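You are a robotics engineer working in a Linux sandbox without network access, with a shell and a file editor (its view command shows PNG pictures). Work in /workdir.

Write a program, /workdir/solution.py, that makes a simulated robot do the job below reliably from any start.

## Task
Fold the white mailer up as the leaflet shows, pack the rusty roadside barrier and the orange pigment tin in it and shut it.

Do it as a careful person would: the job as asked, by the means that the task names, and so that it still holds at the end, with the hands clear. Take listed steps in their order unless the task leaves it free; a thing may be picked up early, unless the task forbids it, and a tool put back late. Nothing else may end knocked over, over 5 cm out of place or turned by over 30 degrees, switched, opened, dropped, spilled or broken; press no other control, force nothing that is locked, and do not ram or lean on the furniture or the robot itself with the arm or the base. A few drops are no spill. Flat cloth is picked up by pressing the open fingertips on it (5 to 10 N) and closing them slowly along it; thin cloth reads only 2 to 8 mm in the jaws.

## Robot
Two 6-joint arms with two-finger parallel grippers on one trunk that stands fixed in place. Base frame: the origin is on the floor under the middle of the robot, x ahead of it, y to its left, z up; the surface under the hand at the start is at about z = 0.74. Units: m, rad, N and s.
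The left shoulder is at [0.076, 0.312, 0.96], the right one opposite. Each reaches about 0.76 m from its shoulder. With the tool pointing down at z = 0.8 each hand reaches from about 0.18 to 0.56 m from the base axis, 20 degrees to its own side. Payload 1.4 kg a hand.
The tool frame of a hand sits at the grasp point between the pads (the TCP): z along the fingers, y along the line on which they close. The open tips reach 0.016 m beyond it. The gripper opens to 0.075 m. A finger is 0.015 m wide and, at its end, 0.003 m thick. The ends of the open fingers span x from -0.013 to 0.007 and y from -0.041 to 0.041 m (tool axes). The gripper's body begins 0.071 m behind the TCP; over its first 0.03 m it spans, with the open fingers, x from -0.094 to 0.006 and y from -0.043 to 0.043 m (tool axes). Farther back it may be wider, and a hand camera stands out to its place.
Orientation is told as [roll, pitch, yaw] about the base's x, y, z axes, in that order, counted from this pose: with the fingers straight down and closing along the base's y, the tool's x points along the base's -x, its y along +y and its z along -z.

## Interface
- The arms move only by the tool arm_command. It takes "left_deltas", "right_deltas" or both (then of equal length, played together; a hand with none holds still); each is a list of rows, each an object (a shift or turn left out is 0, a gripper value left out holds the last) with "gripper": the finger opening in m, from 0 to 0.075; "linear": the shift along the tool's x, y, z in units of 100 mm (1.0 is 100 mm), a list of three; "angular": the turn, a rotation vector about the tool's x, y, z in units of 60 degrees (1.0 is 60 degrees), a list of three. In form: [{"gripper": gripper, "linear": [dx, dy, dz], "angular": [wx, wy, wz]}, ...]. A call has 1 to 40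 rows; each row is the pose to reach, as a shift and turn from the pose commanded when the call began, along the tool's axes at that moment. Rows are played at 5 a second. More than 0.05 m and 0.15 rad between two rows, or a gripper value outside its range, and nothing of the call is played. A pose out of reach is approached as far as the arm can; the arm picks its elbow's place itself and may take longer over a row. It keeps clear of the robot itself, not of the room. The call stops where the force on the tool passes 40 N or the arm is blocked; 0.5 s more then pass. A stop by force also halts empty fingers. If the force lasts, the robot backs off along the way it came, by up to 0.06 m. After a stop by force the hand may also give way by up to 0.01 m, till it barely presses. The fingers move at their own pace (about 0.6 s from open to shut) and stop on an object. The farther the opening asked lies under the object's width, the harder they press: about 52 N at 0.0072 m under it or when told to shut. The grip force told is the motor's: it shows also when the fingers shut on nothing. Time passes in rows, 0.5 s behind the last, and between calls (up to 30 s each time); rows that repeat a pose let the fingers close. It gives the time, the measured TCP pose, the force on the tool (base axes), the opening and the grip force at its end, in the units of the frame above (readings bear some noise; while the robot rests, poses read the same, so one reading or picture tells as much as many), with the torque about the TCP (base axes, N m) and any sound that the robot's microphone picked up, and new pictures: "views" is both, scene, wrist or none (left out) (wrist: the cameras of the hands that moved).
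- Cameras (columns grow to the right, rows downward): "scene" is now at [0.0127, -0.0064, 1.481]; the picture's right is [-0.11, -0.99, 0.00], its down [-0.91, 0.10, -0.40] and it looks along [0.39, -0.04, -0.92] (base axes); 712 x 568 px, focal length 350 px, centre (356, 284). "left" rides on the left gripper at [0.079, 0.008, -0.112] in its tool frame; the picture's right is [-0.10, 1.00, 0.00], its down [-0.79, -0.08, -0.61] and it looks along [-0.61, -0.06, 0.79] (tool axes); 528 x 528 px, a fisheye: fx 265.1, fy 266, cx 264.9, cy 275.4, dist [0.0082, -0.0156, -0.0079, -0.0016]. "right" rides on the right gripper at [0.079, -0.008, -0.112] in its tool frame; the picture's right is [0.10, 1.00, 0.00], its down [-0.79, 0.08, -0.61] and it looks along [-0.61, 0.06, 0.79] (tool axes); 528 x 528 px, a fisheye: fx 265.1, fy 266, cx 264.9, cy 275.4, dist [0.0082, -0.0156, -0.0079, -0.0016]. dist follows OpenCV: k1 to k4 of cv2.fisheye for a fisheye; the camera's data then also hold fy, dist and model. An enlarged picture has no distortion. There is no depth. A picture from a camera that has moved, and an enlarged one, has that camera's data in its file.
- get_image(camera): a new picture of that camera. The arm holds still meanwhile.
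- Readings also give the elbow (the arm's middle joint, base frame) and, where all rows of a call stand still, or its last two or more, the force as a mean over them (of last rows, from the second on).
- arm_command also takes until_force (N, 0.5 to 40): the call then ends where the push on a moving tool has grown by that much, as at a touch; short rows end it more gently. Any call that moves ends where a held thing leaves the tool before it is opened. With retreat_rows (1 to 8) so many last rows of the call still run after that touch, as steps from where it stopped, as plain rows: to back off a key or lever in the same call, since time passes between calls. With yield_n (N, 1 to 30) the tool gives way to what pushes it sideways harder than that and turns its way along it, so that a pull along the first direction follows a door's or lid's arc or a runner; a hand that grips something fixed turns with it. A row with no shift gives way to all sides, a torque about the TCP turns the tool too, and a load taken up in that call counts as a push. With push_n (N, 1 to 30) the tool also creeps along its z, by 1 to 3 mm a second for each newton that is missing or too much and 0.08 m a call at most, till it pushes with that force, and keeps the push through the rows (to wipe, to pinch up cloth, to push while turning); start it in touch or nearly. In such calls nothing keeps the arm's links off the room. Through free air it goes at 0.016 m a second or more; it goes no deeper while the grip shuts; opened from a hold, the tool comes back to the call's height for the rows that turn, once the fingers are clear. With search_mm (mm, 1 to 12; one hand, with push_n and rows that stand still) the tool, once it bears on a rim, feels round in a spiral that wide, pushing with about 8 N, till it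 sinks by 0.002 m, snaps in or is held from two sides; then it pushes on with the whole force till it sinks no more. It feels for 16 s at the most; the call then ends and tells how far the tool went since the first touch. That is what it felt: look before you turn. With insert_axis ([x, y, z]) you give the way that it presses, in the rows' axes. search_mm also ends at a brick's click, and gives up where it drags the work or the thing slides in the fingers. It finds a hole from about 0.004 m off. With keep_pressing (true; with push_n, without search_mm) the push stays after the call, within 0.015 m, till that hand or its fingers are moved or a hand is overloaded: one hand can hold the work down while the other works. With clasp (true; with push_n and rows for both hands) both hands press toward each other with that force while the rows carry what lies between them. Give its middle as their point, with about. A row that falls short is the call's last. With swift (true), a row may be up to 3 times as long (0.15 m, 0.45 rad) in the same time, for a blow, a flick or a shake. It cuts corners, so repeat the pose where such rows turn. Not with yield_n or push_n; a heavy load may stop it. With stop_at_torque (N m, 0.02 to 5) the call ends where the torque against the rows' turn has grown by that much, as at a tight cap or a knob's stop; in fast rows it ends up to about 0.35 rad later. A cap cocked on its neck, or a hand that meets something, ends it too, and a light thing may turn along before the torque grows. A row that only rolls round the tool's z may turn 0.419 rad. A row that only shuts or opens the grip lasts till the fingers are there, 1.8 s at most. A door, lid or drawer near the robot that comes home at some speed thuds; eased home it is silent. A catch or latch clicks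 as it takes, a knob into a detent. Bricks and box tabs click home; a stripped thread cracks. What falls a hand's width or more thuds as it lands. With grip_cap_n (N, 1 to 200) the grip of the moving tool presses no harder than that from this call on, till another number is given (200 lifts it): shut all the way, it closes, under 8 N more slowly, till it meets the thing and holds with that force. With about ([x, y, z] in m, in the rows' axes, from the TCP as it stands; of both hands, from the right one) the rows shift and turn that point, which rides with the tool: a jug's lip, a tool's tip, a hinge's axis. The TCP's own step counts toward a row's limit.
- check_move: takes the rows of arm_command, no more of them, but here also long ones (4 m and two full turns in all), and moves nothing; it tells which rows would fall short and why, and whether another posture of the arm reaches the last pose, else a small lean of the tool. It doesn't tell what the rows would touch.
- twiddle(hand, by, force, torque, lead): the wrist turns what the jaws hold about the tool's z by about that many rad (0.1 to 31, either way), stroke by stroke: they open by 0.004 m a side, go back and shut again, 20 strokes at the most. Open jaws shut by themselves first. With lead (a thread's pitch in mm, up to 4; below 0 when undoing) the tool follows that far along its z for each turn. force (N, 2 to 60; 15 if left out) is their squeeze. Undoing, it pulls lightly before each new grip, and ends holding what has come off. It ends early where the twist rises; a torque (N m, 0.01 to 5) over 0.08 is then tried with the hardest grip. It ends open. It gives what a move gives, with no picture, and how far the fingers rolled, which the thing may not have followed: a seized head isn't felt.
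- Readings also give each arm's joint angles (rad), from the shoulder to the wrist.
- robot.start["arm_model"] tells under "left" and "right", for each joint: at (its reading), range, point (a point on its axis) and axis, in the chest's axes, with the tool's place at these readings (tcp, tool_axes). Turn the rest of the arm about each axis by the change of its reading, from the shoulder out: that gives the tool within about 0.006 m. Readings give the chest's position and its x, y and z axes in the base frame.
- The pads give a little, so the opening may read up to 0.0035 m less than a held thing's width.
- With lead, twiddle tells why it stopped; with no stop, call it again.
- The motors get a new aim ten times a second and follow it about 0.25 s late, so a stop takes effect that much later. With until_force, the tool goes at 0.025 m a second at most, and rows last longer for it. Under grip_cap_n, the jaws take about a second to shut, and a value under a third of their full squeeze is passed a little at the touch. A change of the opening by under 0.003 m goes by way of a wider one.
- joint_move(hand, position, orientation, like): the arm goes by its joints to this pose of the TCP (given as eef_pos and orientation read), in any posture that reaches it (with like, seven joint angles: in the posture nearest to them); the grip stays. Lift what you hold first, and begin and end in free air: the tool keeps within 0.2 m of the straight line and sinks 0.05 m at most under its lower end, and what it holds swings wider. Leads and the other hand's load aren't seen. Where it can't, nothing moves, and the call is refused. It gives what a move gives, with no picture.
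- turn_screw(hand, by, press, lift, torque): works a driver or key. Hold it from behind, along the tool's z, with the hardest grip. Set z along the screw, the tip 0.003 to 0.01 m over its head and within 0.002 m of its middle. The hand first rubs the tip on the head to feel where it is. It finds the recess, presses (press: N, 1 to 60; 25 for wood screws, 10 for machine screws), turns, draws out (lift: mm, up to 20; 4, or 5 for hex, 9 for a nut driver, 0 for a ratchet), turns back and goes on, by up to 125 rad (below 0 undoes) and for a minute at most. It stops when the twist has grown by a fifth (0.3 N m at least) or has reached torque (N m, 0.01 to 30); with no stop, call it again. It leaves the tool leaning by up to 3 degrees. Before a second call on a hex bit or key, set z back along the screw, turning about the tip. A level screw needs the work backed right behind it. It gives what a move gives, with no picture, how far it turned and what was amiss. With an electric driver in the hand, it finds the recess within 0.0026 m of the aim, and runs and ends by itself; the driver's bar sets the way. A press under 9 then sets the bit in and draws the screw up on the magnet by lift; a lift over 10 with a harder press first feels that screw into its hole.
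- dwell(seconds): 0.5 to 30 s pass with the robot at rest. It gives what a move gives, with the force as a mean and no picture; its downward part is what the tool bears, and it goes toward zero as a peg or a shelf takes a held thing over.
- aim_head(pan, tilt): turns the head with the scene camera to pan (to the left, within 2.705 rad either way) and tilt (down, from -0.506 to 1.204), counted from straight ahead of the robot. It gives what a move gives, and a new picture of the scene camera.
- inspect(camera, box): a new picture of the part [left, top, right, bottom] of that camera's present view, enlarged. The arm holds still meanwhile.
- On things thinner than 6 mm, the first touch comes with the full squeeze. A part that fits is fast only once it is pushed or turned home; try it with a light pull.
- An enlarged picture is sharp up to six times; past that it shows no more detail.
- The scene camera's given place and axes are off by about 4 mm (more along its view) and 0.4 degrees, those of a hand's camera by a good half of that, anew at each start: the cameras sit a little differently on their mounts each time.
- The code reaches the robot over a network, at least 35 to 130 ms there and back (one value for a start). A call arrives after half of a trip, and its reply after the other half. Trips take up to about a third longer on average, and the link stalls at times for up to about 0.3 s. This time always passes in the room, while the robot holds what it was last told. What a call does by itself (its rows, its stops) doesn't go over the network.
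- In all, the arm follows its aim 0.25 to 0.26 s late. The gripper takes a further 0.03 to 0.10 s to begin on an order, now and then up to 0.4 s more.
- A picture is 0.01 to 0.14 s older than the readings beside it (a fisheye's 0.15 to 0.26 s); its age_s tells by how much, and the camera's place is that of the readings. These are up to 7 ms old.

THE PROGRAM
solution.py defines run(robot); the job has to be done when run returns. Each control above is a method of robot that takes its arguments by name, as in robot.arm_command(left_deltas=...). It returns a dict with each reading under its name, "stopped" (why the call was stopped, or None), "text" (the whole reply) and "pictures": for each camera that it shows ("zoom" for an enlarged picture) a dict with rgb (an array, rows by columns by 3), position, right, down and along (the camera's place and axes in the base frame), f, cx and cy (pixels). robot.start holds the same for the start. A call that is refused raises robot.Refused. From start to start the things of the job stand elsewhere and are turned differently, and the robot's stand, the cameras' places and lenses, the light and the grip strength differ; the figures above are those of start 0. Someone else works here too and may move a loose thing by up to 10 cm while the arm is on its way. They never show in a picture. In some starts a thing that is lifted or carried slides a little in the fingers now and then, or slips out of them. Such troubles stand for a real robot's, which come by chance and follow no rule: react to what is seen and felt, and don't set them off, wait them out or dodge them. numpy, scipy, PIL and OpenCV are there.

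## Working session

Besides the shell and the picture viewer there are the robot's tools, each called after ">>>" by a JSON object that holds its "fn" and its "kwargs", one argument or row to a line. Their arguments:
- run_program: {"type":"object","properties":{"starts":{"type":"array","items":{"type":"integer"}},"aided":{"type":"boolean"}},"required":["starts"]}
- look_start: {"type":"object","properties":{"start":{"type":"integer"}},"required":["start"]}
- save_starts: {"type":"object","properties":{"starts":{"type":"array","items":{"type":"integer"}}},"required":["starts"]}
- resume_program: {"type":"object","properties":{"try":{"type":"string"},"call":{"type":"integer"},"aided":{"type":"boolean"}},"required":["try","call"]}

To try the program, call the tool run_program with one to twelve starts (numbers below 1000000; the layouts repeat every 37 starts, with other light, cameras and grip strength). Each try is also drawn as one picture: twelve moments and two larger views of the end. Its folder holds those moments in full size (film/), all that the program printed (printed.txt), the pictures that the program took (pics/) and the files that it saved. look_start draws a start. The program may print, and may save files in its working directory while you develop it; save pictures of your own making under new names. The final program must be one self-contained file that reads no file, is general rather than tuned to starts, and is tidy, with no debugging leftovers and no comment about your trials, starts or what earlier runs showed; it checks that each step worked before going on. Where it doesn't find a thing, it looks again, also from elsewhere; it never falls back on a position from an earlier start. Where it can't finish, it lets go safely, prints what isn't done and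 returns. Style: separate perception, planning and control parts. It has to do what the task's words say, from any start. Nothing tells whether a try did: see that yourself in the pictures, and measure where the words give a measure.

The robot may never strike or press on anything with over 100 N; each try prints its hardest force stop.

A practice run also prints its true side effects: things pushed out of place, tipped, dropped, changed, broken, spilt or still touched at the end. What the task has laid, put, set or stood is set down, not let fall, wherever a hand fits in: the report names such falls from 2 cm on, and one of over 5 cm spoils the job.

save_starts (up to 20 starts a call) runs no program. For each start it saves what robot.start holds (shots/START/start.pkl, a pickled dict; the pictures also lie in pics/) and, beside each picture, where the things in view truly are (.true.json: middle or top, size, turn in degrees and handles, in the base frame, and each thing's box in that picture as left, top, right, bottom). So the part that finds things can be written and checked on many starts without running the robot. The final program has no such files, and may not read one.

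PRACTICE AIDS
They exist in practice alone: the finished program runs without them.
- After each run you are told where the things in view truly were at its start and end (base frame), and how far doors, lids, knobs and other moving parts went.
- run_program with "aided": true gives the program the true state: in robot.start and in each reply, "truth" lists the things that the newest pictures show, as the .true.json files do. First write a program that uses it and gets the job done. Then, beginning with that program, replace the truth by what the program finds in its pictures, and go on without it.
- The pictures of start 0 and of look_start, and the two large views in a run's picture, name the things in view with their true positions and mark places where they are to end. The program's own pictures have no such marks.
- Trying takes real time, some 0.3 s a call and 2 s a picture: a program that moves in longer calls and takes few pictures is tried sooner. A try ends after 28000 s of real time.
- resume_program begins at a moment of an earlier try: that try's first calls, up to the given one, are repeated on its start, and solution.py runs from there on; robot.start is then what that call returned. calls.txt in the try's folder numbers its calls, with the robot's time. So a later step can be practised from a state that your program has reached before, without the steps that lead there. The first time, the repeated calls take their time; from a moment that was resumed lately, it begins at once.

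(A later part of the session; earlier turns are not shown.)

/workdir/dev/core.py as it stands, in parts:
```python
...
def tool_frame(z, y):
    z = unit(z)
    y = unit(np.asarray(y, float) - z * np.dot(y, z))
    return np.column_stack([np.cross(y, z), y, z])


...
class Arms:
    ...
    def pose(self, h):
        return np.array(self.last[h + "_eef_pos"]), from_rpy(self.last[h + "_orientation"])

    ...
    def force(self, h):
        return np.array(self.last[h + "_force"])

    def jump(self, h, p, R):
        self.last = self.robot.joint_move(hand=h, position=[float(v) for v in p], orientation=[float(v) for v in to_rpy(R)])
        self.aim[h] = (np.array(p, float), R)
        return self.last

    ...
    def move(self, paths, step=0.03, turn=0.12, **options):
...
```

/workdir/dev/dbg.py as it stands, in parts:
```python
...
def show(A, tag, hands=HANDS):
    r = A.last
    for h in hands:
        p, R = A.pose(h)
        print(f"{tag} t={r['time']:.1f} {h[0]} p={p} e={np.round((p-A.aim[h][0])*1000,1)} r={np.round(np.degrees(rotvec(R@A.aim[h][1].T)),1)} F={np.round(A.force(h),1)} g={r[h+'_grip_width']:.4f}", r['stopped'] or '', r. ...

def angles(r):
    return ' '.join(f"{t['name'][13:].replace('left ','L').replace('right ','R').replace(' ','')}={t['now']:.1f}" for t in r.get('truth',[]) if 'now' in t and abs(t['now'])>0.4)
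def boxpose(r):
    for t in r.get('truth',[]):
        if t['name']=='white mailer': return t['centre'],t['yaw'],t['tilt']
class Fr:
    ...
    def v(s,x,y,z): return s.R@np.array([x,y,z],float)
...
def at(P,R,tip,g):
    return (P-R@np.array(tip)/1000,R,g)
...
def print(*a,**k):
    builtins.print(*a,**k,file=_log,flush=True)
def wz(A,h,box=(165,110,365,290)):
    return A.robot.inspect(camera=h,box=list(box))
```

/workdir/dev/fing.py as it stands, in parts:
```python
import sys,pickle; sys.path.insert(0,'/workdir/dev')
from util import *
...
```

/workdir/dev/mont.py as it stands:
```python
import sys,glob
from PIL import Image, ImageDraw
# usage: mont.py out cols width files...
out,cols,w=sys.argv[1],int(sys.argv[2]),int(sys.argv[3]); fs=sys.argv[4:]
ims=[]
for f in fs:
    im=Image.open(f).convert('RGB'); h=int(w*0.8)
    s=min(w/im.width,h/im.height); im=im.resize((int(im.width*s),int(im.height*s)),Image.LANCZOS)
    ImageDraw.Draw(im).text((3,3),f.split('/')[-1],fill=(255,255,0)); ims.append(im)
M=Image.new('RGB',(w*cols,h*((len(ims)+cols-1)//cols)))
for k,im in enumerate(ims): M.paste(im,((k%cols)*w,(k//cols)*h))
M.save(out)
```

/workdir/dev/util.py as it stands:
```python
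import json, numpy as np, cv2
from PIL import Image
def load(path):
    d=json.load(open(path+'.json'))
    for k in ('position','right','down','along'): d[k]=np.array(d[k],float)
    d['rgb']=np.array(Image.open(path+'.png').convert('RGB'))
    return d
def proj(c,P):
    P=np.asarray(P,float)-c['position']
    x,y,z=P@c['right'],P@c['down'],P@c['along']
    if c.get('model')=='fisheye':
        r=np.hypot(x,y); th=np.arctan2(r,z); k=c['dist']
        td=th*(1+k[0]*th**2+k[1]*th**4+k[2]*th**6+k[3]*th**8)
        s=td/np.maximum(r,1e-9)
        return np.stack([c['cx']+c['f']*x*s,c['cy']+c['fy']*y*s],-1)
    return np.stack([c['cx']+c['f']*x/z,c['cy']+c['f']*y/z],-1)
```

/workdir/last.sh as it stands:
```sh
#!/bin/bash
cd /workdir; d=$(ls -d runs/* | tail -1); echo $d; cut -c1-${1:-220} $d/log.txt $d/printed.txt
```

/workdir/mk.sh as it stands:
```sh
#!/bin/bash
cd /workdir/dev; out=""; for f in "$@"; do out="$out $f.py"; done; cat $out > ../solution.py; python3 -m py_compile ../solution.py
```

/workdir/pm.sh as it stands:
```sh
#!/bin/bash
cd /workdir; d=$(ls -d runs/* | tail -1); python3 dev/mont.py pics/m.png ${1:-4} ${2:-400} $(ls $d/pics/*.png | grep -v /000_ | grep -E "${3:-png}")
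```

>>> {"fn": "run_program", "kwargs": {
  "starts": [0],
  "aided": true
}}

```text
start 0: the program ran to its end; ended at 74 s after 55 calls; force stops 0; side effects: order box is still touched; picture: runs/008_start0/film.png
truly, at the start (base frame, m): white mailer middle [0.445, 0.142, 0.741], turned -52.0 degrees; rusty roadside barrier middle [0.484, -0.181, 0.752], turned 99.0 degrees; white mailer inside top [0.448, 0.144, 0.743], turned -52.0 degrees; orange pigment tin middle [0.58, -0.167, 0.749], turned 85.0 degrees; green rag middle [0.427, -0.524, 0.761], its own corners [[0.432, -0.464, 0.742], [0.345, -0.499, 0.742], [0.502, -0.503, 0.764], [0.529, -0.512, 0.741]], 24% lying open; white mailer left inner wall middle [0.32, 0.301, 0.741], turned to 0.0 degrees (shut 90.0, open 0.0); white mailer left wall top middle [0.342, 0.273, 0.741], turned to 0.0 degrees (shut 90.0, open 0.0); white mailer left back ear middle [0.442, 0.295, 0.741], turned to 0.0 degrees (shut 90.0, open 0.0); white mailer left lid wing middle [0.523, 0.345, 0.741], turned to 0.0 degrees (shut 90.0, open 0.0); white mailer left outer wall middle [0.364, 0.245, 0.741], turned to 0.0 degrees (shut 90.0, open 0.0); orange t-shirt middle [0.672, -0.572, 0.784], its own corners (two of the hem, then the upper outer ends) [[0.578, -0.581, 0.743], [0.682, -0.553, 0.742], [0.591, -0.701, 0.752], [0.603, -0.513, 0.741]], the middle of its top edge [0.782, -0.605, 0.745], 12% lying open; white mailer left front ear middle [0.296, 0.181, 0.741], turned to -0.0 degrees (shut 90.0, open 0.0); white mailer lid middle [0.592, 0.257, 0.741], turned to -0.0 degrees (shut 90.0, open 0.0); white mailer back wall middle [0.519, 0.2, 0.741], turned to -0.0 degrees (shut 90.0, open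 0.0)
truly, at the end (base frame, m): white mailer middle [0.446, 0.14, 0.741], turned -52.0 degrees; rusty roadside barrier middle [0.484, -0.181, 0.752], turned 99.0 degrees; white mailer inside top [0.449, 0.142, 0.743], turned -52.0 degrees; orange pigment tin middle [0.58, -0.167, 0.749], turned 85.0 degrees; white mailer front wall middle [0.372, 0.082, 0.742], turned to -0.0 degrees (shut 90.0, open 0.0); white mailer back wall middle [0.52, 0.198, 0.741], turned to 0.0 degrees (shut 90.0, open 0.0); white mailer right front ear middle [0.448, -0.014, 0.742], turned to 0.0 degrees (shut 90.0, open 0.0); white mailer left outer wall middle [0.365, 0.243, 0.742], turned to 0.0 degrees (shut 90.0, open 0.0); white mailer left back ear middle [0.443, 0.293, 0.742], turned to 0.0 degrees (shut 90.0, open 0.0); white mailer left wall top middle [0.343, 0.271, 0.742], turned to -0.0 degrees (shut 90.0, open 0.0); white mailer lid middle [0.592, 0.255, 0.742], turned to -0.0 degrees (shut 90.0, open 0.0); white mailer left front ear middle [0.297, 0.179, 0.742], turned to 0.0 degrees (shut 90.0, open 0.0); white mailer right back ear middle [0.594, 0.101, 0.742], turned to 0.0 degrees (shut 90.0, open 0.0); white mailer right outer wall middle [0.526, 0.037, 0.742], turned to 0.0 degrees (shut 90.0, open 0.0); white mailer left lid wing middle [0.524, 0.343, 0.741], turned to 0.0 degrees (shut 90.0, open 0.0); white mailer left inner wall middle [0.321, 0.299, 0.742], turned to -0.0 degrees (shut 90.0, open 0.0)
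truly, parts that move: white mailer left inner wall turns from 90 (shut) to 0 (open) degrees: 0 at the start, 0 to 0 on the way, -0 at the end; white mailer left wall top turns from 90 (shut) to 0 (open) degrees: 0 at the start, 0 to 0 on the way, -0 at the end; white mailer left back ear turns from 90 (shut) to 0 (open) degrees: 0 at the start, 0 to 0 on the way, 0 at the end; white mailer left lid wing turns from 90 (shut) to 0 (open) degrees: 0 at the start, 0 to 0 on the way, 0 at the end; white mailer left outer wall turns from 90 (shut) to 0 (open) degrees: 0 at the start, 0 to 0 on the way, 0 at the end; white mailer left front ear turns from 90 (shut) to 0 (open) degrees: -0 at the start, -0 to -0 on the way, 0 at the end; white mailer lid turns from 90 (shut) to 0 (open) degrees: -0 at the start, -0 to -0 on the way, -0 at the end; white mailer back wall turns from 90 (shut) to 0 (open) degrees: -0 at the start, -0 to -0 on the way, 0 at the end
```

```bash
cd /workdir; ./last.sh 150 | grep -v -e above -e ' up'; ./pm.sh 8 200
```

```text
runs/008_start0
hold t=5.5 l p=[0.4548 0.1834 0.7572] e=[11.4  0.7 52. ] r=[-3.4 -0.6  1.1] F=[-1.   6.5 20.3] g=0.0000  
variant 5 -85 0.002
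  down (40, -136, -2) tip [  37.9 -136.2    5.9] F [ 0.1 -2.6  2.1]   ([0.445, 0.141, 0.741], -52.0, 0)
  push (40, -112, -1) tip [  37.3 -122.3    7.9] F [ 0.5 -5.2  2.2]   ([0.445, 0.141, 0.741], -52.0, 0)
  push (40, -85, 0) tip [  38.8 -103.6    7.4] F [ 0.7 -7.7  3.3]   ([0.445, 0.141, 0.741], -52.0, 0)
  lift (40, -85, 12) tip [ 38.4 -87.7  10.8] F [ 0.9 -2.7  0.1]   ([0.445, 0.141, 0.741], -52.0, 0)
  lift (40, -85, 22) tip [ 38.  -86.6  16.7] F [-1.5  9.1 -2.9]   ([0.445, 0.141, 0.741], -52.0, 0)
  lift (40, -82, 32) tip [ 38.7 -84.7  27.3] F [ 1.2 -4.2 -1.5]   ([0.445, 0.141, 0.741], -52.0, 0)
  lift (40, -79, 42) tip [ 38.7 -80.7  38.7] F [ 0.1 -2.3 -0.6]   ([0.445, 0.141, 0.741], -52.0, 0)
  back (40, -150, 40) tip [  40.6 -149.8   37.9] F [-0.7  3.7 -0.5]   ([0.445, 0.141, 0.741], -52.0, 0)
  rest 
variant 5 -85 0.01
  down (40, -136, -2) tip [  39.4 -135.9    5.2] F [ 0.7 -3.   3. ]   ([0.445, 0.141, 0.741], -52.0, 0)
  push (40, -112, -1) tip [  39.  -123.3    7.9] F [ 0.  -5.5  2.8]   ([0.445, 0.141, 0.741], -52.0, 0)
  push (40, -85, 0) tip [  39.8 -103.4    7.4] F [ 0.4 -5.5  3.9]   ([0.445, 0.141, 0.741], -52.0, 0)
  lift (40, -85, 12) tip [ 37.8 -91.9  10.3] F [  2.7 -10.1   0.8]   ([0.445, 0.141, 0.741], -52.0, 0)
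  lift (40, -85, 22) tip [ 37.6 -88.5  15.9] F [-0.7 -0.6 -0.8]   ([0.445, 0.141, 0.741], -52.0, 0)
  lift (40, -82, 32) tip [ 38.3 -85.4  25.7] F [ 0.9 -2.6 -1.1]   ([0.445, 0.141, 0.741], -52.0, 0)
  lift (40, -79, 42) tip [ 38.6 -80.7  38. ] F [ 0.3 -1.6 -0.5]   ([0.445, 0.141, 0.741], -52.0, 0)
  back (40, -150, 40) tip [  40.3 -149.6   37.6] F [-2.   3.9 -1.2]   ([0.445, 0.141, 0.741], -52.0, 0)
  rest 
variant 15 -90 0.003
  down (40, -136, -2) tip [  39.5 -135.7    5.4] F [ 1.3 -5.   2.8]   ([0.445, 0.141, 0.741], -52.0, 0)
  push (40, -112, -1) tip [  39.1 -123.6    7.7] F [ 2.5 -9.5  3.1]   ([0.445, 0.141, 0.741], -52.0, 0)
  push (40, -90, 0) tip [  37.4 -106.7    6.4] F [-1.4  0.7  2.3]   ([0.445, 0.141, 0.741], -52.0, 0)
  lift (40, -90, 12) tip [ 38.1 -92.    8.6] F [ 0.   1.4 -0.5]   ([0.445, 0.14, 0.741], -52.0, 0)
  lift (40, -90, 22) tip [ 38.3 -92.9  16.8] F [ 0.3  0.2 -1.3]   ([0.445, 0.14, 0.741], -52.0, 0)
  lift (40, -87, 32) tip [ 37.8 -89.3  27. ] F [ 0.2 -1.9 -0.3]   ([0.445, 0.14, 0.741], -52.0, 0)
  lift (40, -84, 42) tip [ 38.2 -86.8  36.6] F [ 0.5  0.3 -1.6]   ([0.445, 0.14, 0.741], -52.0, 0)
  back (40, -150, 40) tip [  41.1 -149.8   37.9] F [-0.5  3.8 -1.2]   ([0.445, 0.14, 0.741], -52.0, 0)
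  rest 
variant -3 -85 0.003
  down (40, -136, -2) tip [  40.1 -136.1    5.3] F [ 0.5 -3.9  2. ]   ([0.445, 0.14, 0.741], -52.0, 0)
  push (40, -112, -1) tip [  39.4 -123.4    7.8] F [  3.  -13.1   4.2]   ([0.445, 0.14, 0.741], -52.0, 0)
  push (40, -85, 0) tip [ 41.4 -90.6  -1.8] F [-0.1 -4.5  0.8]   ([0.445, 0.14, 0.741], -52.0, 0)
  lift (40, -85, 12) tip [ 39.5 -84.    9.8] F [-0.6  3.1 -0.8]   ([0.445, 0.14, 0.741], -52.0, 0)
  lift (40, -85, 22) tip [ 40.1 -86.3  23.5] F [ 1.2 -3.8  1.8]   ([0.445, 0.14, 0.741], -52.0, 0)
  lift (40, -82, 32) tip [ 39.4 -81.9  31.8] F [ 1.7 -4.6  1.7]   ([0.445, 0.14, 0.741], -52.0, 0)
  lift (40, -79, 42) tip [ 40.2 -83.6  38.9] F [-0.7 -1.9  1.9]   ([0.445, 0.14, 0.741], -52.0, 0)
  back (40, -150, 40) tip [  42.6 -157.    27.3] F [-1.2  9.5 -1.5]   ([0.446, 0.14, 0.741], -52.0, 0)
  rest 
```

View /workdir/pics/m.png

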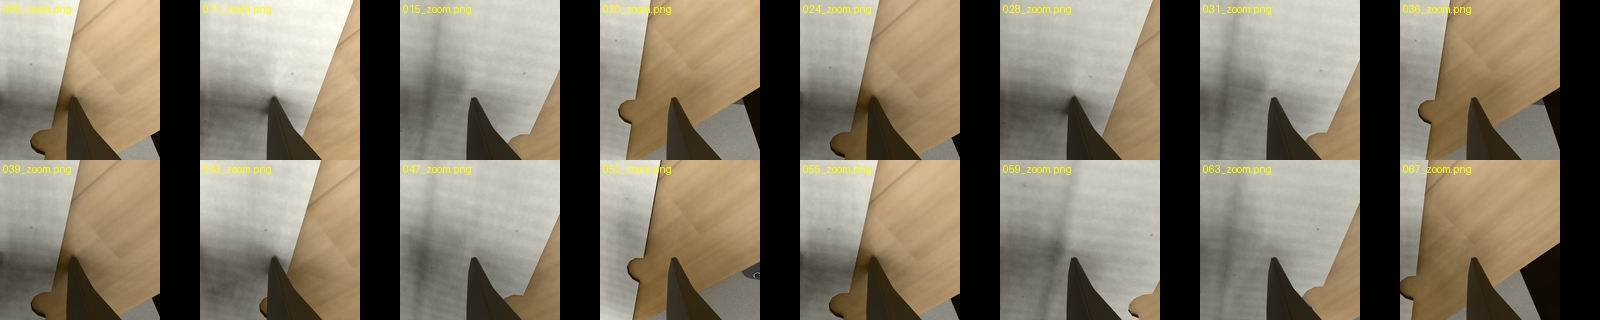

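```bash
cd /workdir && cat > dev/e3.py <<'EOF'
def run(robot):
    A=Arms(robot); A.cam=robot.start['pictures']['scene']
    c,yaw,_=boxpose(robot.start); B=Fr(c,yaw)
    RL=tool_frame(B.v(0.2,-0.25,-1),B.v(-1,0,0))
    TIP=(0,0,16)
    A.jump('left',*at(B.p(-45,40,120),RL,TIP,0)[:2])
    A.move({'left':[at(B.p(-45,40,30),RL,TIP,0.0),at(B.p(-45,40,0),RL,TIP,0.0),at(B.p(-50,30,-50),RL,TIP,0.0)]},step=0.01); show(A,'hold',['left'])
    g=0.075; F=(0,g*500,16)
    first=True
    for lean,zc,push,speed in ((20,-3,-100,0.003),(12,-1,-100,0.003),(30,-5,-100,0.003)):
        RR=tool_frame(B.v(0,np.tan(np.radians(lean)),-1),B.v(0,-1,0))
        if first: A.jump('right',*at(B.p(40,-140,100),RR,F,g)[:2]); first=False
        print('variant',lean,push,speed)
        def go(x,y,z,tag,pic=True,step=0.003):
            A.move({'right':[at(B.p(x,y,z),RR,F,g)]},step=step)
            p,R=A.pose('right'); r=A.last
            if pic: r=wz(A,'right',(260,170,400,290))
            print(' ',tag,(x,y,z),'tip',np.round(B.R.T@(p+R@np.array(F)/1000-B.o)*1000,1),'F',np.round(B.R.T@A.force('right'),1),A.last['stopped'] or '',angles(r),boxpose(r))
        go(40,-133,20,'above',0,0.02)
        go(40,-132,zc-1,'down',1)
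        go(40,-122,zc,'push',0)
        go(40,push,zc+3,'push')
        for z,dy in ((12,0),(22,0),(32,5),(42,15),(45,40)):
            go(40,push+dy,z,'lift',z in(12,32),speed)
        go(40,-150,40,'back',0,0.01)
        r=wz(A,'right',(230,170,370,290)); print('  rest',angles(r))
        c,yaw,_=boxpose(r); B=Fr(c,yaw)
        if angles(r): 
            A.last=robot.dwell(seconds=10); print(angles(A.last))
            if len([t for t in r['truth'] if t.get('now',0)>10]): break
EOF
./mk.sh core dbg e3
```

```text
(no output)
```

>>> {"fn": "run_program", "kwargs": {
  "starts": [0],
  "aided": true
}}

```text
start 0: the program ran to its end; ended at 75 s after 49 calls; force stops 0; side effects: order box is still touched; picture: runs/009_start0/film.png
truly, at the start (base frame, m): white mailer middle [0.445, 0.142, 0.741], turned -52.0 degrees; rusty roadside barrier middle [0.484, -0.181, 0.752], turned 99.0 degrees; white mailer inside top [0.448, 0.144, 0.743], turned -52.0 degrees; orange pigment tin middle [0.58, -0.167, 0.749], turned 85.0 degrees; green rag middle [0.427, -0.524, 0.761], its own corners [[0.432, -0.464, 0.742], [0.345, -0.499, 0.742], [0.502, -0.503, 0.764], [0.529, -0.512, 0.741]], 24% lying open; white mailer left inner wall middle [0.32, 0.301, 0.741], turned to 0.0 degrees (shut 90.0, open 0.0); white mailer left wall top middle [0.342, 0.273, 0.741], turned to 0.0 degrees (shut 90.0, open 0.0); white mailer left back ear middle [0.442, 0.295, 0.741], turned to 0.0 degrees (shut 90.0, open 0.0); white mailer left lid wing middle [0.523, 0.345, 0.741], turned to 0.0 degrees (shut 90.0, open 0.0); white mailer left outer wall middle [0.364, 0.245, 0.741], turned to 0.0 degrees (shut 90.0, open 0.0); orange t-shirt middle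 [0.672, -0.572, 0.784], its own corners (two of the hem, then the upper outer ends) [[0.578, -0.581, 0.743], [0.682, -0.553, 0.742], [0.591, -0.701, 0.752], [0.603, -0.513, 0.741]], the middle of its top edge [0.782, -0.605, 0.745], 12% lying open; white mailer left front ear middle [0.296, 0.181, 0.741], turned to -0.0 degrees (shut 90.0, open 0.0); white mailer lid middle [0.592, 0.257, 0.741], turned to -0.0 degrees (shut 90.0, open 0.0); white mailer back wall middle [0.519, 0.2, 0.741], turned to -0.0 degrees (shut 90.0, open 0.0)
truly, at the end (base frame, m): white mailer middle [0.454, 0.139, 0.741], turned -48.0 degrees; rusty roadside barrier middle [0.484, -0.181, 0.752], turned 99.0 degrees; white mailer inside top [0.457, 0.142, 0.743], turned -48.0 degrees; orange pigment tin middle [0.58, -0.167, 0.749], turned 85.0 degrees; white mailer back wall middle [0.524, 0.202, 0.741], turned to 0.0 degrees (shut 90.0, open 0.0); white mailer front wall middle [0.384, 0.077, 0.742], turned to -0.0 degrees (shut 90.0, open 0.0); white mailer left back ear middle [0.441, 0.292, 0.742], turned to 0.1 degrees (shut 90.0, open 0.0); white mailer left outer wall middle [0.366, 0.237, 0.742], turned to 0.2 degrees (shut 90.0, open 0.0); white mailer right front ear middle [0.467, -0.014, 0.742], turned to 0.1 degrees (shut 90.0, open 0.0); white mailer left wall top middle [0.342, 0.264, 0.742], turned to -0.0 degrees (shut 90.0, open 0.0); white mailer lid middle [0.593, 0.264, 0.742], turned to -0.0 degrees (shut 90.0, open 0.0); white mailer left front ear middle [0.303, 0.169, 0.741], turned to 0.0 degrees (shut 90.0, open 0.0); white mailer left lid wing middle [0.519, 0.347, 0.742], turned to 0.0 degrees (shut 90.0, open 0.0); white mailer left inner wall middle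 [0.319, 0.29, 0.742], turned to -0.0 degrees (shut 90.0, open 0.0); white mailer right outer wall middle [0.541, 0.042, 0.742], turned to 0.3 degrees (shut 90.0, open 0.0); white mailer right back ear middle [0.605, 0.11, 0.742], turned to 0.0 degrees (shut 90.0, open 0.0)
truly, parts that move: white mailer left inner wall turns from 90 (shut) to 0 (open) degrees: 0 at the start, 0 to 0 on the way, -0 at the end; white mailer left wall top turns from 90 (shut) to 0 (open) degrees: 0 at the start, 0 to 0 on the way, -0 at the end; white mailer left back ear turns from 90 (shut) to 0 (open) degrees: 0 at the start, 0 to 0.1 on the way, 0.1 at the end; white mailer left lid wing turns from 90 (shut) to 0 (open) degrees: 0 at the start, 0 to 0 on the way, 0 at the end; white mailer left outer wall turns from 90 (shut) to 0 (open) degrees: 0 at the start, 0 to 1.1 on the way, 0.2 at the end; white mailer left front ear turns from 90 (shut) to 0 (open) degrees: -0 at the start, -0 to -0 on the way, 0 at the end; white mailer lid turns from 90 (shut) to 0 (open) degrees: -0 at the start, -0 to -0 on the way, -0 at the end; white mailer back wall turns from 90 (shut) to 0 (open) degrees: -0 at the start, -0 to 4.2 on the way, 0 at the end
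```

```bash
cd /workdir; ./last.sh 150 | grep -v -e above -e ' up'; ./pm.sh 5 280
```

```text
runs/009_start0
hold t=5.6 l p=[0.4501 0.2057 0.7573] e=[11.1  1.1 52.1] r=[-3.4 -0.9  1.2] F=[-1.2  6.2 21.3] g=0.0000  
variant 20 -100 0.003
  down (40, -132, -4) tip [  37.7 -130.6    1.5] F [-0.9 -0.3  2.6]   ([0.445, 0.141, 0.741], -52.0, 0)
  push (40, -122, -3) tip [  37.7 -130.5    1.4] F [-0.3 -5.9  4. ]   ([0.445, 0.141, 0.741], -52.0, 0)
  push (40, -100, 0) tip [  38.2 -127.6    2.4] F [  0.6 -14.7   6.9]   ([0.445, 0.141, 0.741], -52.0, 0)
  lift (40, -100, 12) tip [  38.3 -127.5    3.1] F [ 0.2 -6.2  0.5]   ([0.445, 0.141, 0.741], -52.0, 0)
  lift (40, -100, 22) tip [  38.6 -127.4    5.3] F [-1.5 -3.7 -1.7]  frontwall=1.7 ([0.445, 0.141, 0.741], -52.0, 0)
  lift (40, -95, 32) tip [  37.8 -100.4   27.3] F [-0.4 -0.4 -1.2]  frontwall=1.3 ([0.445, 0.141, 0.741], -52.0, 0)
  lift (40, -85, 42) tip [ 37.6 -84.9  43.1] F [ 2.1 -8.1 -0.1]  frontwall=1.3 ([0.445, 0.141, 0.741], -52.0, 0)
  lift (40, -60, 45) tip [ 37.3 -60.7  46.6] F [ 2.8 -7.5  0.2]  frontwall=1.2 ([0.445, 0.141, 0.741], -52.0, 0)
  back (40, -150, 40) tip [  40.4 -150.4   38.5] F [-0.8  5.  -1.2]  frontwall=1.2 ([0.445, 0.141, 0.741], -52.0, 0)
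  rest frontwall=1.2
frontwall=1.2
variant 12 -100 0.003
  down (40, -132, -2) tip [  39.5 -130.6    3. ] F [ 0.8 -2.2  1. ]  frontwall=1.2 ([0.445, 0.14, 0.741], -52.0, 0)
  push (40, -122, -1) tip [  39.5 -129.     3.1] F [ 1.  -6.1  1.6]  frontwall=1.2 ([0.446, 0.14, 0.741], -52.0, 0)
  push (40, -100, 2) tip [  39.3 -127.4    4. ] F [ 0.2 -6.6  2.5]  frontwall=1.0 ([0.446, 0.14, 0.741], -52.0, 0)
  lift (40, -100, 12) tip [  39.4 -126.7    6.3] F [-0.1 -7.3  0.4]  frontwall=2.6 ([0.446, 0.14, 0.741], -52.0, 0)
  lift (40, -100, 22) tip [  39.8 -126.6    9.4] F [-0.4 -4.9 -2.1]  frontwall=5.0 ([0.446, 0.14, 0.742], -52.0, 0)
  lift (40, -95, 32) tip [  40.4 -125.7   19. ] F [-0.4 -5.5 -2.7]  frontwall=8.4 backwall=1.8 ([0.446, 0.14, 0.743], -52.0, 2)
  lift (40, -85, 42) tip [  40.9 -123.9   29.4] F [ 1.1 -8.2 -2.3]  frontwall=10.2 backwall=4.2 Louterwall=1.0 ([0.447, 0.14, 0.746], -51.0, 4)
  lift (40, -60, 45) tip [  46.2 -118.2   31.4] F [  1.3 -13.1  -2.1]  frontwall=10.7 backwall=4.2 Louterwall=1.1 Routerwall=0.8 ([0.451, 0.14, 0.746]
  back (40, -150, 40) tip [  40.7 -150.3   37.3] F [-1.2  5.4 -0.7]   ([0.451, 0.14, 0.741], -49.0, 0)
  rest 
variant 30 -100 0.003
  down (40, -132, -6) tip [  38.7 -132.1   -0.9] F [ 0.1 -2.   3.1]   ([0.451, 0.14, 0.741], -49.0, 0)
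  push (40, -122, -5) tip [  39.3 -128.6   -0.8] F [-0.6 -4.3  4.4]   ([0.451, 0.14, 0.741], -49.0, 0)
  push (40, -100, -2) tip [  41.8 -125.6   -0. ] F [  1.4 -15.    9.2]   ([0.453, 0.14, 0.741], -48.0, 0)
  lift (40, -100, 12) tip [  42.2 -125.6    0.8] F [-0.3 -4.3 -0.2]   ([0.454, 0.14, 0.741], -48.0, 0)
  lift (40, -100, 22) tip [  39.1 -107.6   17. ] F [-0.3 -0.4 -0.2]   ([0.454, 0.14, 0.741], -48.0, 0)
  lift (40, -95, 32) tip [ 39.7 -97.5  28.3] F [-0.5  2.6 -1.9]   ([0.454, 0.14, 0.741], -48.0, 0)
  lift (40, -85, 42) tip [ 38.7 -86.1  41.6] F [ 0.2 -1.3 -0.4]   ([0.454, 0.14, 0.741], -48.0, 0)
  lift (40, -60, 45) tip [ 38.8 -60.4  47.5] F [-0.3 -4.1  0.5]   ([0.454, 0.139, 0.741], -48.0, 0)
  back (40, -150, 40) tip [  41.  -150.2   38.2] F [-0.3  2.8 -0.8]   ([0.454, 0.139, 0.741], -48.0, 0)
  rest 
```

View /workdir/pics/m.png

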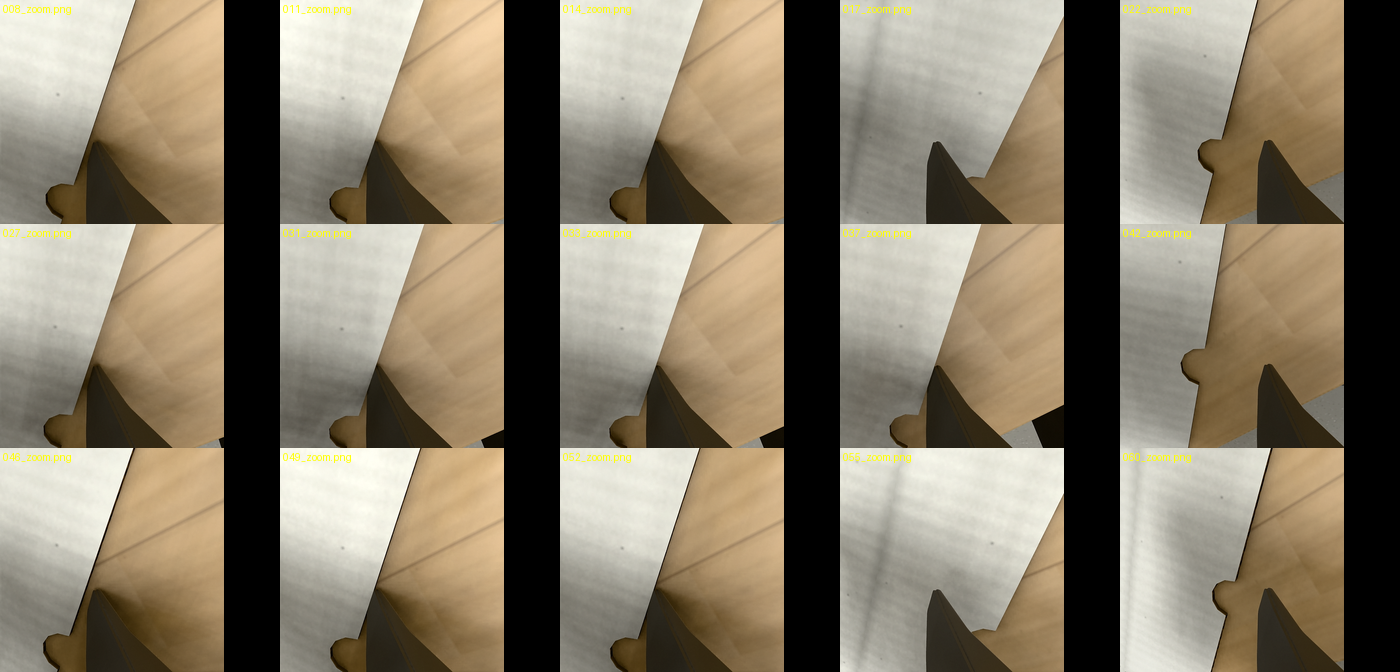

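```bash
cd /workdir
cat > dev/e3.py <<'EOF'
def run(robot):
    A=Arms(robot); A.cam=robot.start['pictures']['scene']
    c,yaw,_=boxpose(robot.start); B=Fr(c,yaw)
    RL=tool_frame(B.v(0.45,-0.25,-1),B.v(-1,0,0))
    TIP=(0,0,16)
    A.jump('left',*at(B.p(-50,5,120),RL,TIP,0)[:2])
    A.move({'left':[at(B.p(-50,5,30),RL,TIP,0.0),at(B.p(-50,5,0),RL,TIP,0.0),at(B.p(-50,-5,-50),RL,TIP,0.0)]},step=0.01); show(A,'hold',['left'])
    S=dict(lean=8,g=0.075)
    def pose(x,y,z):
        RR=tool_frame(B.v(0,np.tan(np.radians(S['lean'])),-1),B.v(0,-1,0)); return at(B.p(x,y,z),RR,(0,S['g']*500,16),S['g'])
    def go(x,y,z,tag,pic=True,step=0.003,**k):
        S.update(k)
        A.move({'right':[pose(x,y,z)]},step=step,turn=0.06)
        p,R=A.pose('right'); r=A.last
        if pic: r=wz(A,'right',(180,130,400,310))
        print(' ',tag,(x,y,z),'tip',np.round(B.R.T@(p+R@np.array((0,S['g']*500,16))/1000-B.o)*1000,1),'F',np.round(B.R.T@A.force('right'),1),A.last['stopped'] or '',angles(r),boxpose(r))
    A.jump('right',*pose(40,-140,100)[:2])
    for k in range(2):
        go(40,-133,20,'above',0,0.02)
        go(40,-132,-1,'down',0)
        go(40,-122,0,'push',0)
        go(40,-98,3,'push',0)
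        go(40,-98,22,'lift')
        go(40,-98,32,'lift')
        if k==0:
            go(40,-140,28,'off',0,0.01)
    go(40,-97,40,'lift',lean=25)
    go(40,-92,45,'lift',lean=45)
    go(40,-85,45,'lift',0,g=0.06)
    go(40,-75,45,'lift',g=0.045)
    go(40,-60,45,'90')
    for y,z in ((-45,42),(-30,40),(-15,35)):
        go(40,-125,25,'back',1,0.008)
        A.last=robot.dwell(seconds=5); print(angles(A.last))
        go(40,-100,20,'in',0,0.008)
        go(40,-65,42,'in',0,0.008)
        go(40,y,z,'over',1,0.005)
    go(40,-125,25,'back',1,0.008)
    A.last=robot.dwell(seconds=20); print(angles(A.last))
EOF
./mk.sh core dbg e3
```

```text
(no output)
```

>>> {"fn": "run_program", "kwargs": {
  "starts": [0],
  "aided": true
}}

```text
start 0: the program ran to its end; ended at 106 s after 53 calls; force stops 0; side effects: order box is still touched; picture: runs/010_start0/film.png
truly, at the start (base frame, m): white mailer middle [0.445, 0.142, 0.741], turned -52.0 degrees; rusty roadside barrier middle [0.484, -0.181, 0.752], turned 99.0 degrees; white mailer inside top [0.448, 0.144, 0.743], turned -52.0 degrees; orange pigment tin middle [0.58, -0.167, 0.749], turned 85.0 degrees; green rag middle [0.427, -0.524, 0.761], its own corners [[0.432, -0.464, 0.742], [0.345, -0.499, 0.742], [0.502, -0.503, 0.764], [0.529, -0.512, 0.741]], 24% lying open; white mailer left inner wall middle [0.32, 0.301, 0.741], turned to 0.0 degrees (shut 90.0, open 0.0); white mailer left wall top middle [0.342, 0.273, 0.741], turned to 0.0 degrees (shut 90.0, open 0.0); white mailer left back ear middle [0.442, 0.295, 0.741], turned to 0.0 degrees (shut 90.0, open 0.0); white mailer left lid wing middle [0.523, 0.345, 0.741], turned to 0.0 degrees (shut 90.0, open 0.0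); white mailer left outer wall middle [0.364, 0.245, 0.741], turned to 0.0 degrees (shut 90.0, open 0.0); orange t-shirt middle [0.672, -0.572, 0.784], its own corners (two of the hem, then the upper outer ends) [[0.578, -0.581, 0.743], [0.682, -0.553, 0.742], [0.591, -0.701, 0.752], [0.603, -0.513, 0.741]], the middle of its top edge [0.782, -0.605, 0.745], 12% lying open; white mailer left front ear middle [0.296, 0.181, 0.741], turned to -0.0 degrees (shut 90.0, open 0.0); white mailer lid middle [0.592, 0.257, 0.741], turned to -0.0 degrees (shut 90.0, open 0.0); white mailer back wall middle [0.519, 0.2, 0.741], turned to -0.0 degrees (shut 90.0, open 0.0)
truly, at the end (base frame, m): white mailer middle [0.459, 0.121, 0.741], turned -51.0 degrees; rusty roadside barrier middle [0.484, -0.181, 0.752], turned 99.0 degrees; white mailer inside top [0.462, 0.124, 0.743], turned -51.0 degrees; orange pigment tin middle [0.58, -0.167, 0.749], turned 85.0 degrees; white mailer front wall middle [0.386, 0.062, 0.742], turned to 0.7 degrees (shut 90.0, open 0.0); white mailer left outer wall middle [0.377, 0.223, 0.742], turned to 0.0 degrees (shut 90.0, open 0.0); white mailer back wall middle [0.532, 0.18, 0.741], turned to 0.0 degrees (shut 90.0, open 0.0); white mailer left back ear middle [0.454, 0.275, 0.742], turned to 0.0 degrees (shut 90.0, open 0.0); white mailer left wall top middle [0.354, 0.251, 0.742], turned to -0.0 degrees (shut 90.0, open 0.0); white mailer left front ear middle [0.31, 0.158, 0.742], turned to 0.0 degrees (shut 90.0, open 0.0); white mailer right front ear middle [0.464, -0.032, 0.742], turned to 0.0 degrees (shut 90.0, open 0.0); white mailer left inner wall middle [0.332, 0.278, 0.742], turned to -0.0 degrees (shut 90.0, open 0.0);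 white mailer right outer wall middle [0.541, 0.019, 0.742], turned to 0.1 degrees (shut 90.0, open 0.0); white mailer left lid wing middle [0.535, 0.325, 0.742], turned to 0.1 degrees (shut 90.0, open 0.0); white mailer lid middle [0.604, 0.238, 0.742], turned to -0.0 degrees (shut 90.0, open 0.0); white mailer right back ear middle [0.608, 0.084, 0.742], turned to 0.0 degrees (shut 90.0, open 0.0)
truly, parts that move: white mailer left inner wall turns from 90 (shut) to 0 (open) degrees: 0 at the start, 0 to 0 on the way, -0 at the end; white mailer left wall top turns from 90 (shut) to 0 (open) degrees: 0 at the start, 0 to 0 on the way, -0 at the end; white mailer left back ear turns from 90 (shut) to 0 (open) degrees: 0 at the start, 0 to 0 on the way, 0 at the end; white mailer left lid wing turns from 90 (shut) to 0 (open) degrees: 0 at the start, 0 to 0.1 on the way, 0.1 at the end; white mailer left outer wall turns from 90 (shut) to 0 (open) degrees: 0 at the start, 0 to 0.1 on the way, 0 at the end; white mailer left front ear turns from 90 (shut) to 0 (open) degrees: -0 at the start, -0 to -0 on the way, 0 at the end; white mailer lid turns from 90 (shut) to 0 (open) degrees: -0 at the start, -0 to -0 on the way, -0 at the end; white mailer back wall turns from 90 (shut) to 0 (open) degrees: -0 at the start, -0 to -0 on the way, 0 at the end
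```

```bash
cd /workdir; ./last.sh 190 | grep -v -e above -e ' up'; ./pm.sh 5 280
```

```text
runs/010_start0
hold t=5.7 l p=[0.4301 0.1771 0.753 ] e=[21.  -8.5 48.8] r=[-7.8 -3.1  1.1] F=[-1.3 -0.3 10.3] g=0.0000  
  down (40, -132, -1) tip [  37.8 -130.6    5.8] F [ 0.1 -2.3  2.8]   ([0.457, 0.123, 0.741], -51.0, 0)
  push (40, -122, 0) tip [  37.8 -130.4    5.9] F [ 0.8 -9.2  3.1]   ([0.457, 0.123, 0.741], -51.0, 0)
  push (40, -98, 3) tip [  38.3 -127.8    7.7] F [ 0.4 -8.9  3.9]   ([0.457, 0.123, 0.741], -51.0, 0)
  lift (40, -98, 22) tip [  37.  -100.2   16.8] F [-1.   2.4 -0.3]   ([0.457, 0.123, 0.741], -51.0, 0)
  lift (40, -98, 32) tip [  37.7 -100.8   25.9] F [ 2.  -9.1 -1. ]   ([0.457, 0.123, 0.741], -51.0, 0)
  off (40, -140, 28) tip [  40.  -140.5   25.6] F [-1.2 10.1 -2.8]   ([0.457, 0.123, 0.741], -51.0, 0)
  down (40, -132, -1) tip [  38.5 -131.     6.1] F [-0.3  0.3  2.5]   ([0.457, 0.123, 0.741], -51.0, 0)
  push (40, -122, 0) tip [  39.5 -130.8    3.9] F [ 0.8 -4.   2.4]   ([0.457, 0.123, 0.741], -51.0, 0)
  push (40, -98, 3) tip [  39.9 -129.2    4.7] F [  1.7 -16.    3.1]   ([0.457, 0.123, 0.741], -51.0, 0)
  lift (40, -98, 22) tip [  40.1 -128.8    9.6] F [-0.5 -4.9 -1.3]  frontwall=3.4 ([0.457, 0.123, 0.741], -51.0, 0)
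  lift (40, -98, 32) tip [  37.1 -102.1   30.1] F [-1.5  4.  -0.6]  frontwall=0.8 ([0.458, 0.123, 0.741], -51.0, 0)
  lift (40, -97, 40) tip [ 40.8 -97.4  37. ] F [-0.3  5.2 -0.7]  frontwall=0.8 ([0.458, 0.123, 0.741], -51.0, 0)
  lift (40, -92, 45) tip [ 40.6 -91.3  42.6] F [-1.3  6.2 -3.3]  frontwall=0.8 ([0.458, 0.123, 0.741], -51.0, 0)
  lift (40, -85, 45) tip [ 40.5 -85.2  47.3] F [0.6 0.3 1.6]  frontwall=0.8 ([0.458, 0.123, 0.741], -51.0, 0)
  lift (40, -75, 45) tip [ 39.8 -76.9  45.4] F [ 2.8 -5.1  2.9]  frontwall=0.8 ([0.458, 0.123, 0.741], -51.0, 0)
  90 (40, -60, 45) tip [ 38.7 -60.1  47.4] F [ 0.7 -2.2  0.8]  frontwall=0.8 ([0.458, 0.123, 0.741], -51.0, 0)
  back (40, -125, 25) tip [  41.2 -125.4   22.5] F [-0.2  2.4  2.3]  frontwall=0.8 ([0.458, 0.123, 0.741], -51.0, 0)
frontwall=0.8
  in (40, -100, 20) tip [  39.6 -101.1   22.1] F [ 0.7 -2.7  2. ]  frontwall=0.8 ([0.458, 0.122, 0.741], -51.0, 0)
  in (40, -65, 42) tip [ 39.4 -65.   44.4] F [ 0.3 -3.9  1.7]  frontwall=0.8 ([0.458, 0.122, 0.741], -51.0, 0)
  over (40, -45, 42) tip [ 39.  -46.   44.6] F [ 0.7 -2.6  0.6]  frontwall=0.8 ([0.458, 0.122, 0.741], -51.0, 0)
  back (40, -125, 25) tip [  40.4 -125.2   22.5] F [-0.9  3.  -1.1]  frontwall=0.8 ([0.458, 0.122, 0.741], -51.0, 0)
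frontwall=0.8
  in (40, -100, 20) tip [  39.5 -101.1   22.1] F [ 0.6 -2.5  0.7]  frontwall=0.8 ([0.459, 0.122, 0.741], -51.0, 0)
  in (40, -65, 42) tip [ 38.8 -65.   44.6] F [ 0.2 -3.5  0.9]  frontwall=0.8 ([0.459, 0.122, 0.741], -51.0, 0)
  over (40, -30, 40) tip [ 39.7 -30.4  42.2] F [ 0.2 -3.5  0.6]  frontwall=0.8 ([0.459, 0.122, 0.741], -51.0, 0)
  back (40, -125, 25) tip [  41.2 -125.5   22.3] F [ 1.6 -0.7  1. ]  frontwall=0.8 ([0.459, 0.122, 0.741], -51.0, 0)
frontwall=0.8
  in (40, -100, 20) tip [  38.4 -100.4   21.5] F [ 2.  -5.6  3.7]  frontwall=0.8 ([0.459, 0.122, 0.741], -51.0, 0)
  in (40, -65, 42) tip [ 38.7 -65.8  44. ] F [-0.1 -3.2  0.5]  frontwall=0.8 ([0.459, 0.122, 0.741], -51.0, 0)
  over (40, -15, 35) tip [ 39.7 -15.8  37.1] F [ 1.6 -9.8  2.2]  frontwall=0.8 ([0.459, 0.122, 0.741], -51.0, 0)
  back (40, -125, 25) tip [  40.8 -124.8   21.5] F [-0.2  2.  -0.3]  frontwall=0.8 ([0.459, 0.122, 0.741], -51.0, 0)
frontwall=0.7
```

View /workdir/pics/m.png

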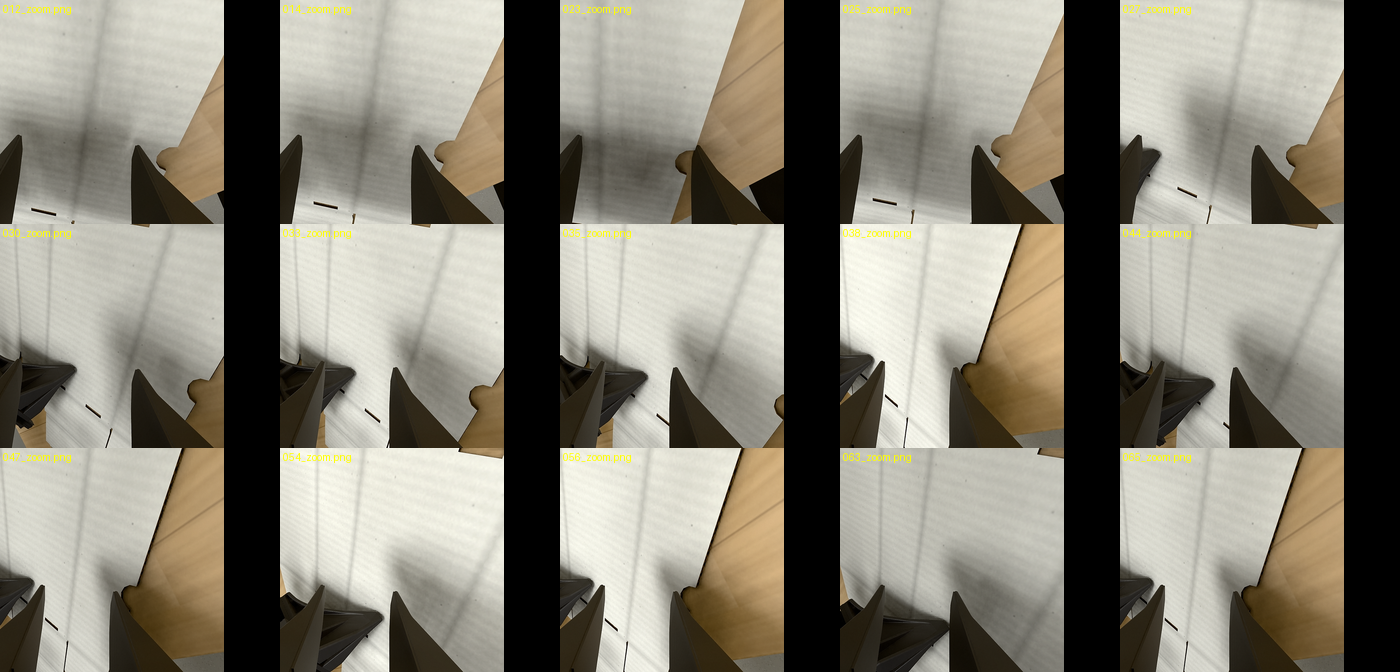

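```bash
cd /workdir && cat >> dev/util.py <<'EOF'
def unproj(c,uv,z=0.74):
    uv=np.asarray(uv,float)
    d=c['along']+((uv[...,0:1]-c['cx'])/c['f'])*c['right']+((uv[...,1:2]-c['cy'])/c['f'])*c['down']
    return c['position']+d*((z-c['position'][2])/d[...,2:3])
EOF
cat > dev/top.py <<'EOF'
import sys,pickle; sys.path.insert(0,'/workdir/dev')
from util import *
ims=[]
S=0.3
for s in range(20):
    c=pickle.load(open(f'/workdir/shots/{s}/start.pkl','rb'))['pictures']['scene']
    xs=np.arange(950,0,-1/S); ys=np.arange(750,-600,-1/S); Y,X=np.meshgrid(ys,xs)
    uv=proj(c,np.stack([X/1000,Y/1000,0*X+.74],-1)).astype(np.float32)
    im=cv2.remap(c['rgb'],uv[...,0],uv[...,1],cv2.INTER_LINEAR)
    for x in range(200,900,200): cv2.line(im,(0,int((950-x)*S)),(1000,int((950-x)*S)),(0,0,255))
    for y in (-300,0,300,600): cv2.line(im,(int((750-y)*S),0),(int((750-y)*S),1000),(0,0,255))
    cv2.putText(im,str(s),(5,20),0,.7,(255,255,0),2)
    ims.append(im)
Image.fromarray(np.vstack([np.hstack(ims[i:i+4]) for i in range(0,20,4)])).save('/workdir/pics/m.png')
c=load('/workdir/start0/pics/000_scene'); print(unproj(c,[[133,315],[530,275],[162,120],[489,150]]))
EOF
python3 dev/top.py
```

```text
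[[ 0.3089106   0.4586513   0.74      ]
 [ 0.30800438 -0.44617288  0.74      ]
 [ 0.90171125  0.45868577  0.74      ]
 [ 0.68897453 -0.44905237  0.74      ]]
```

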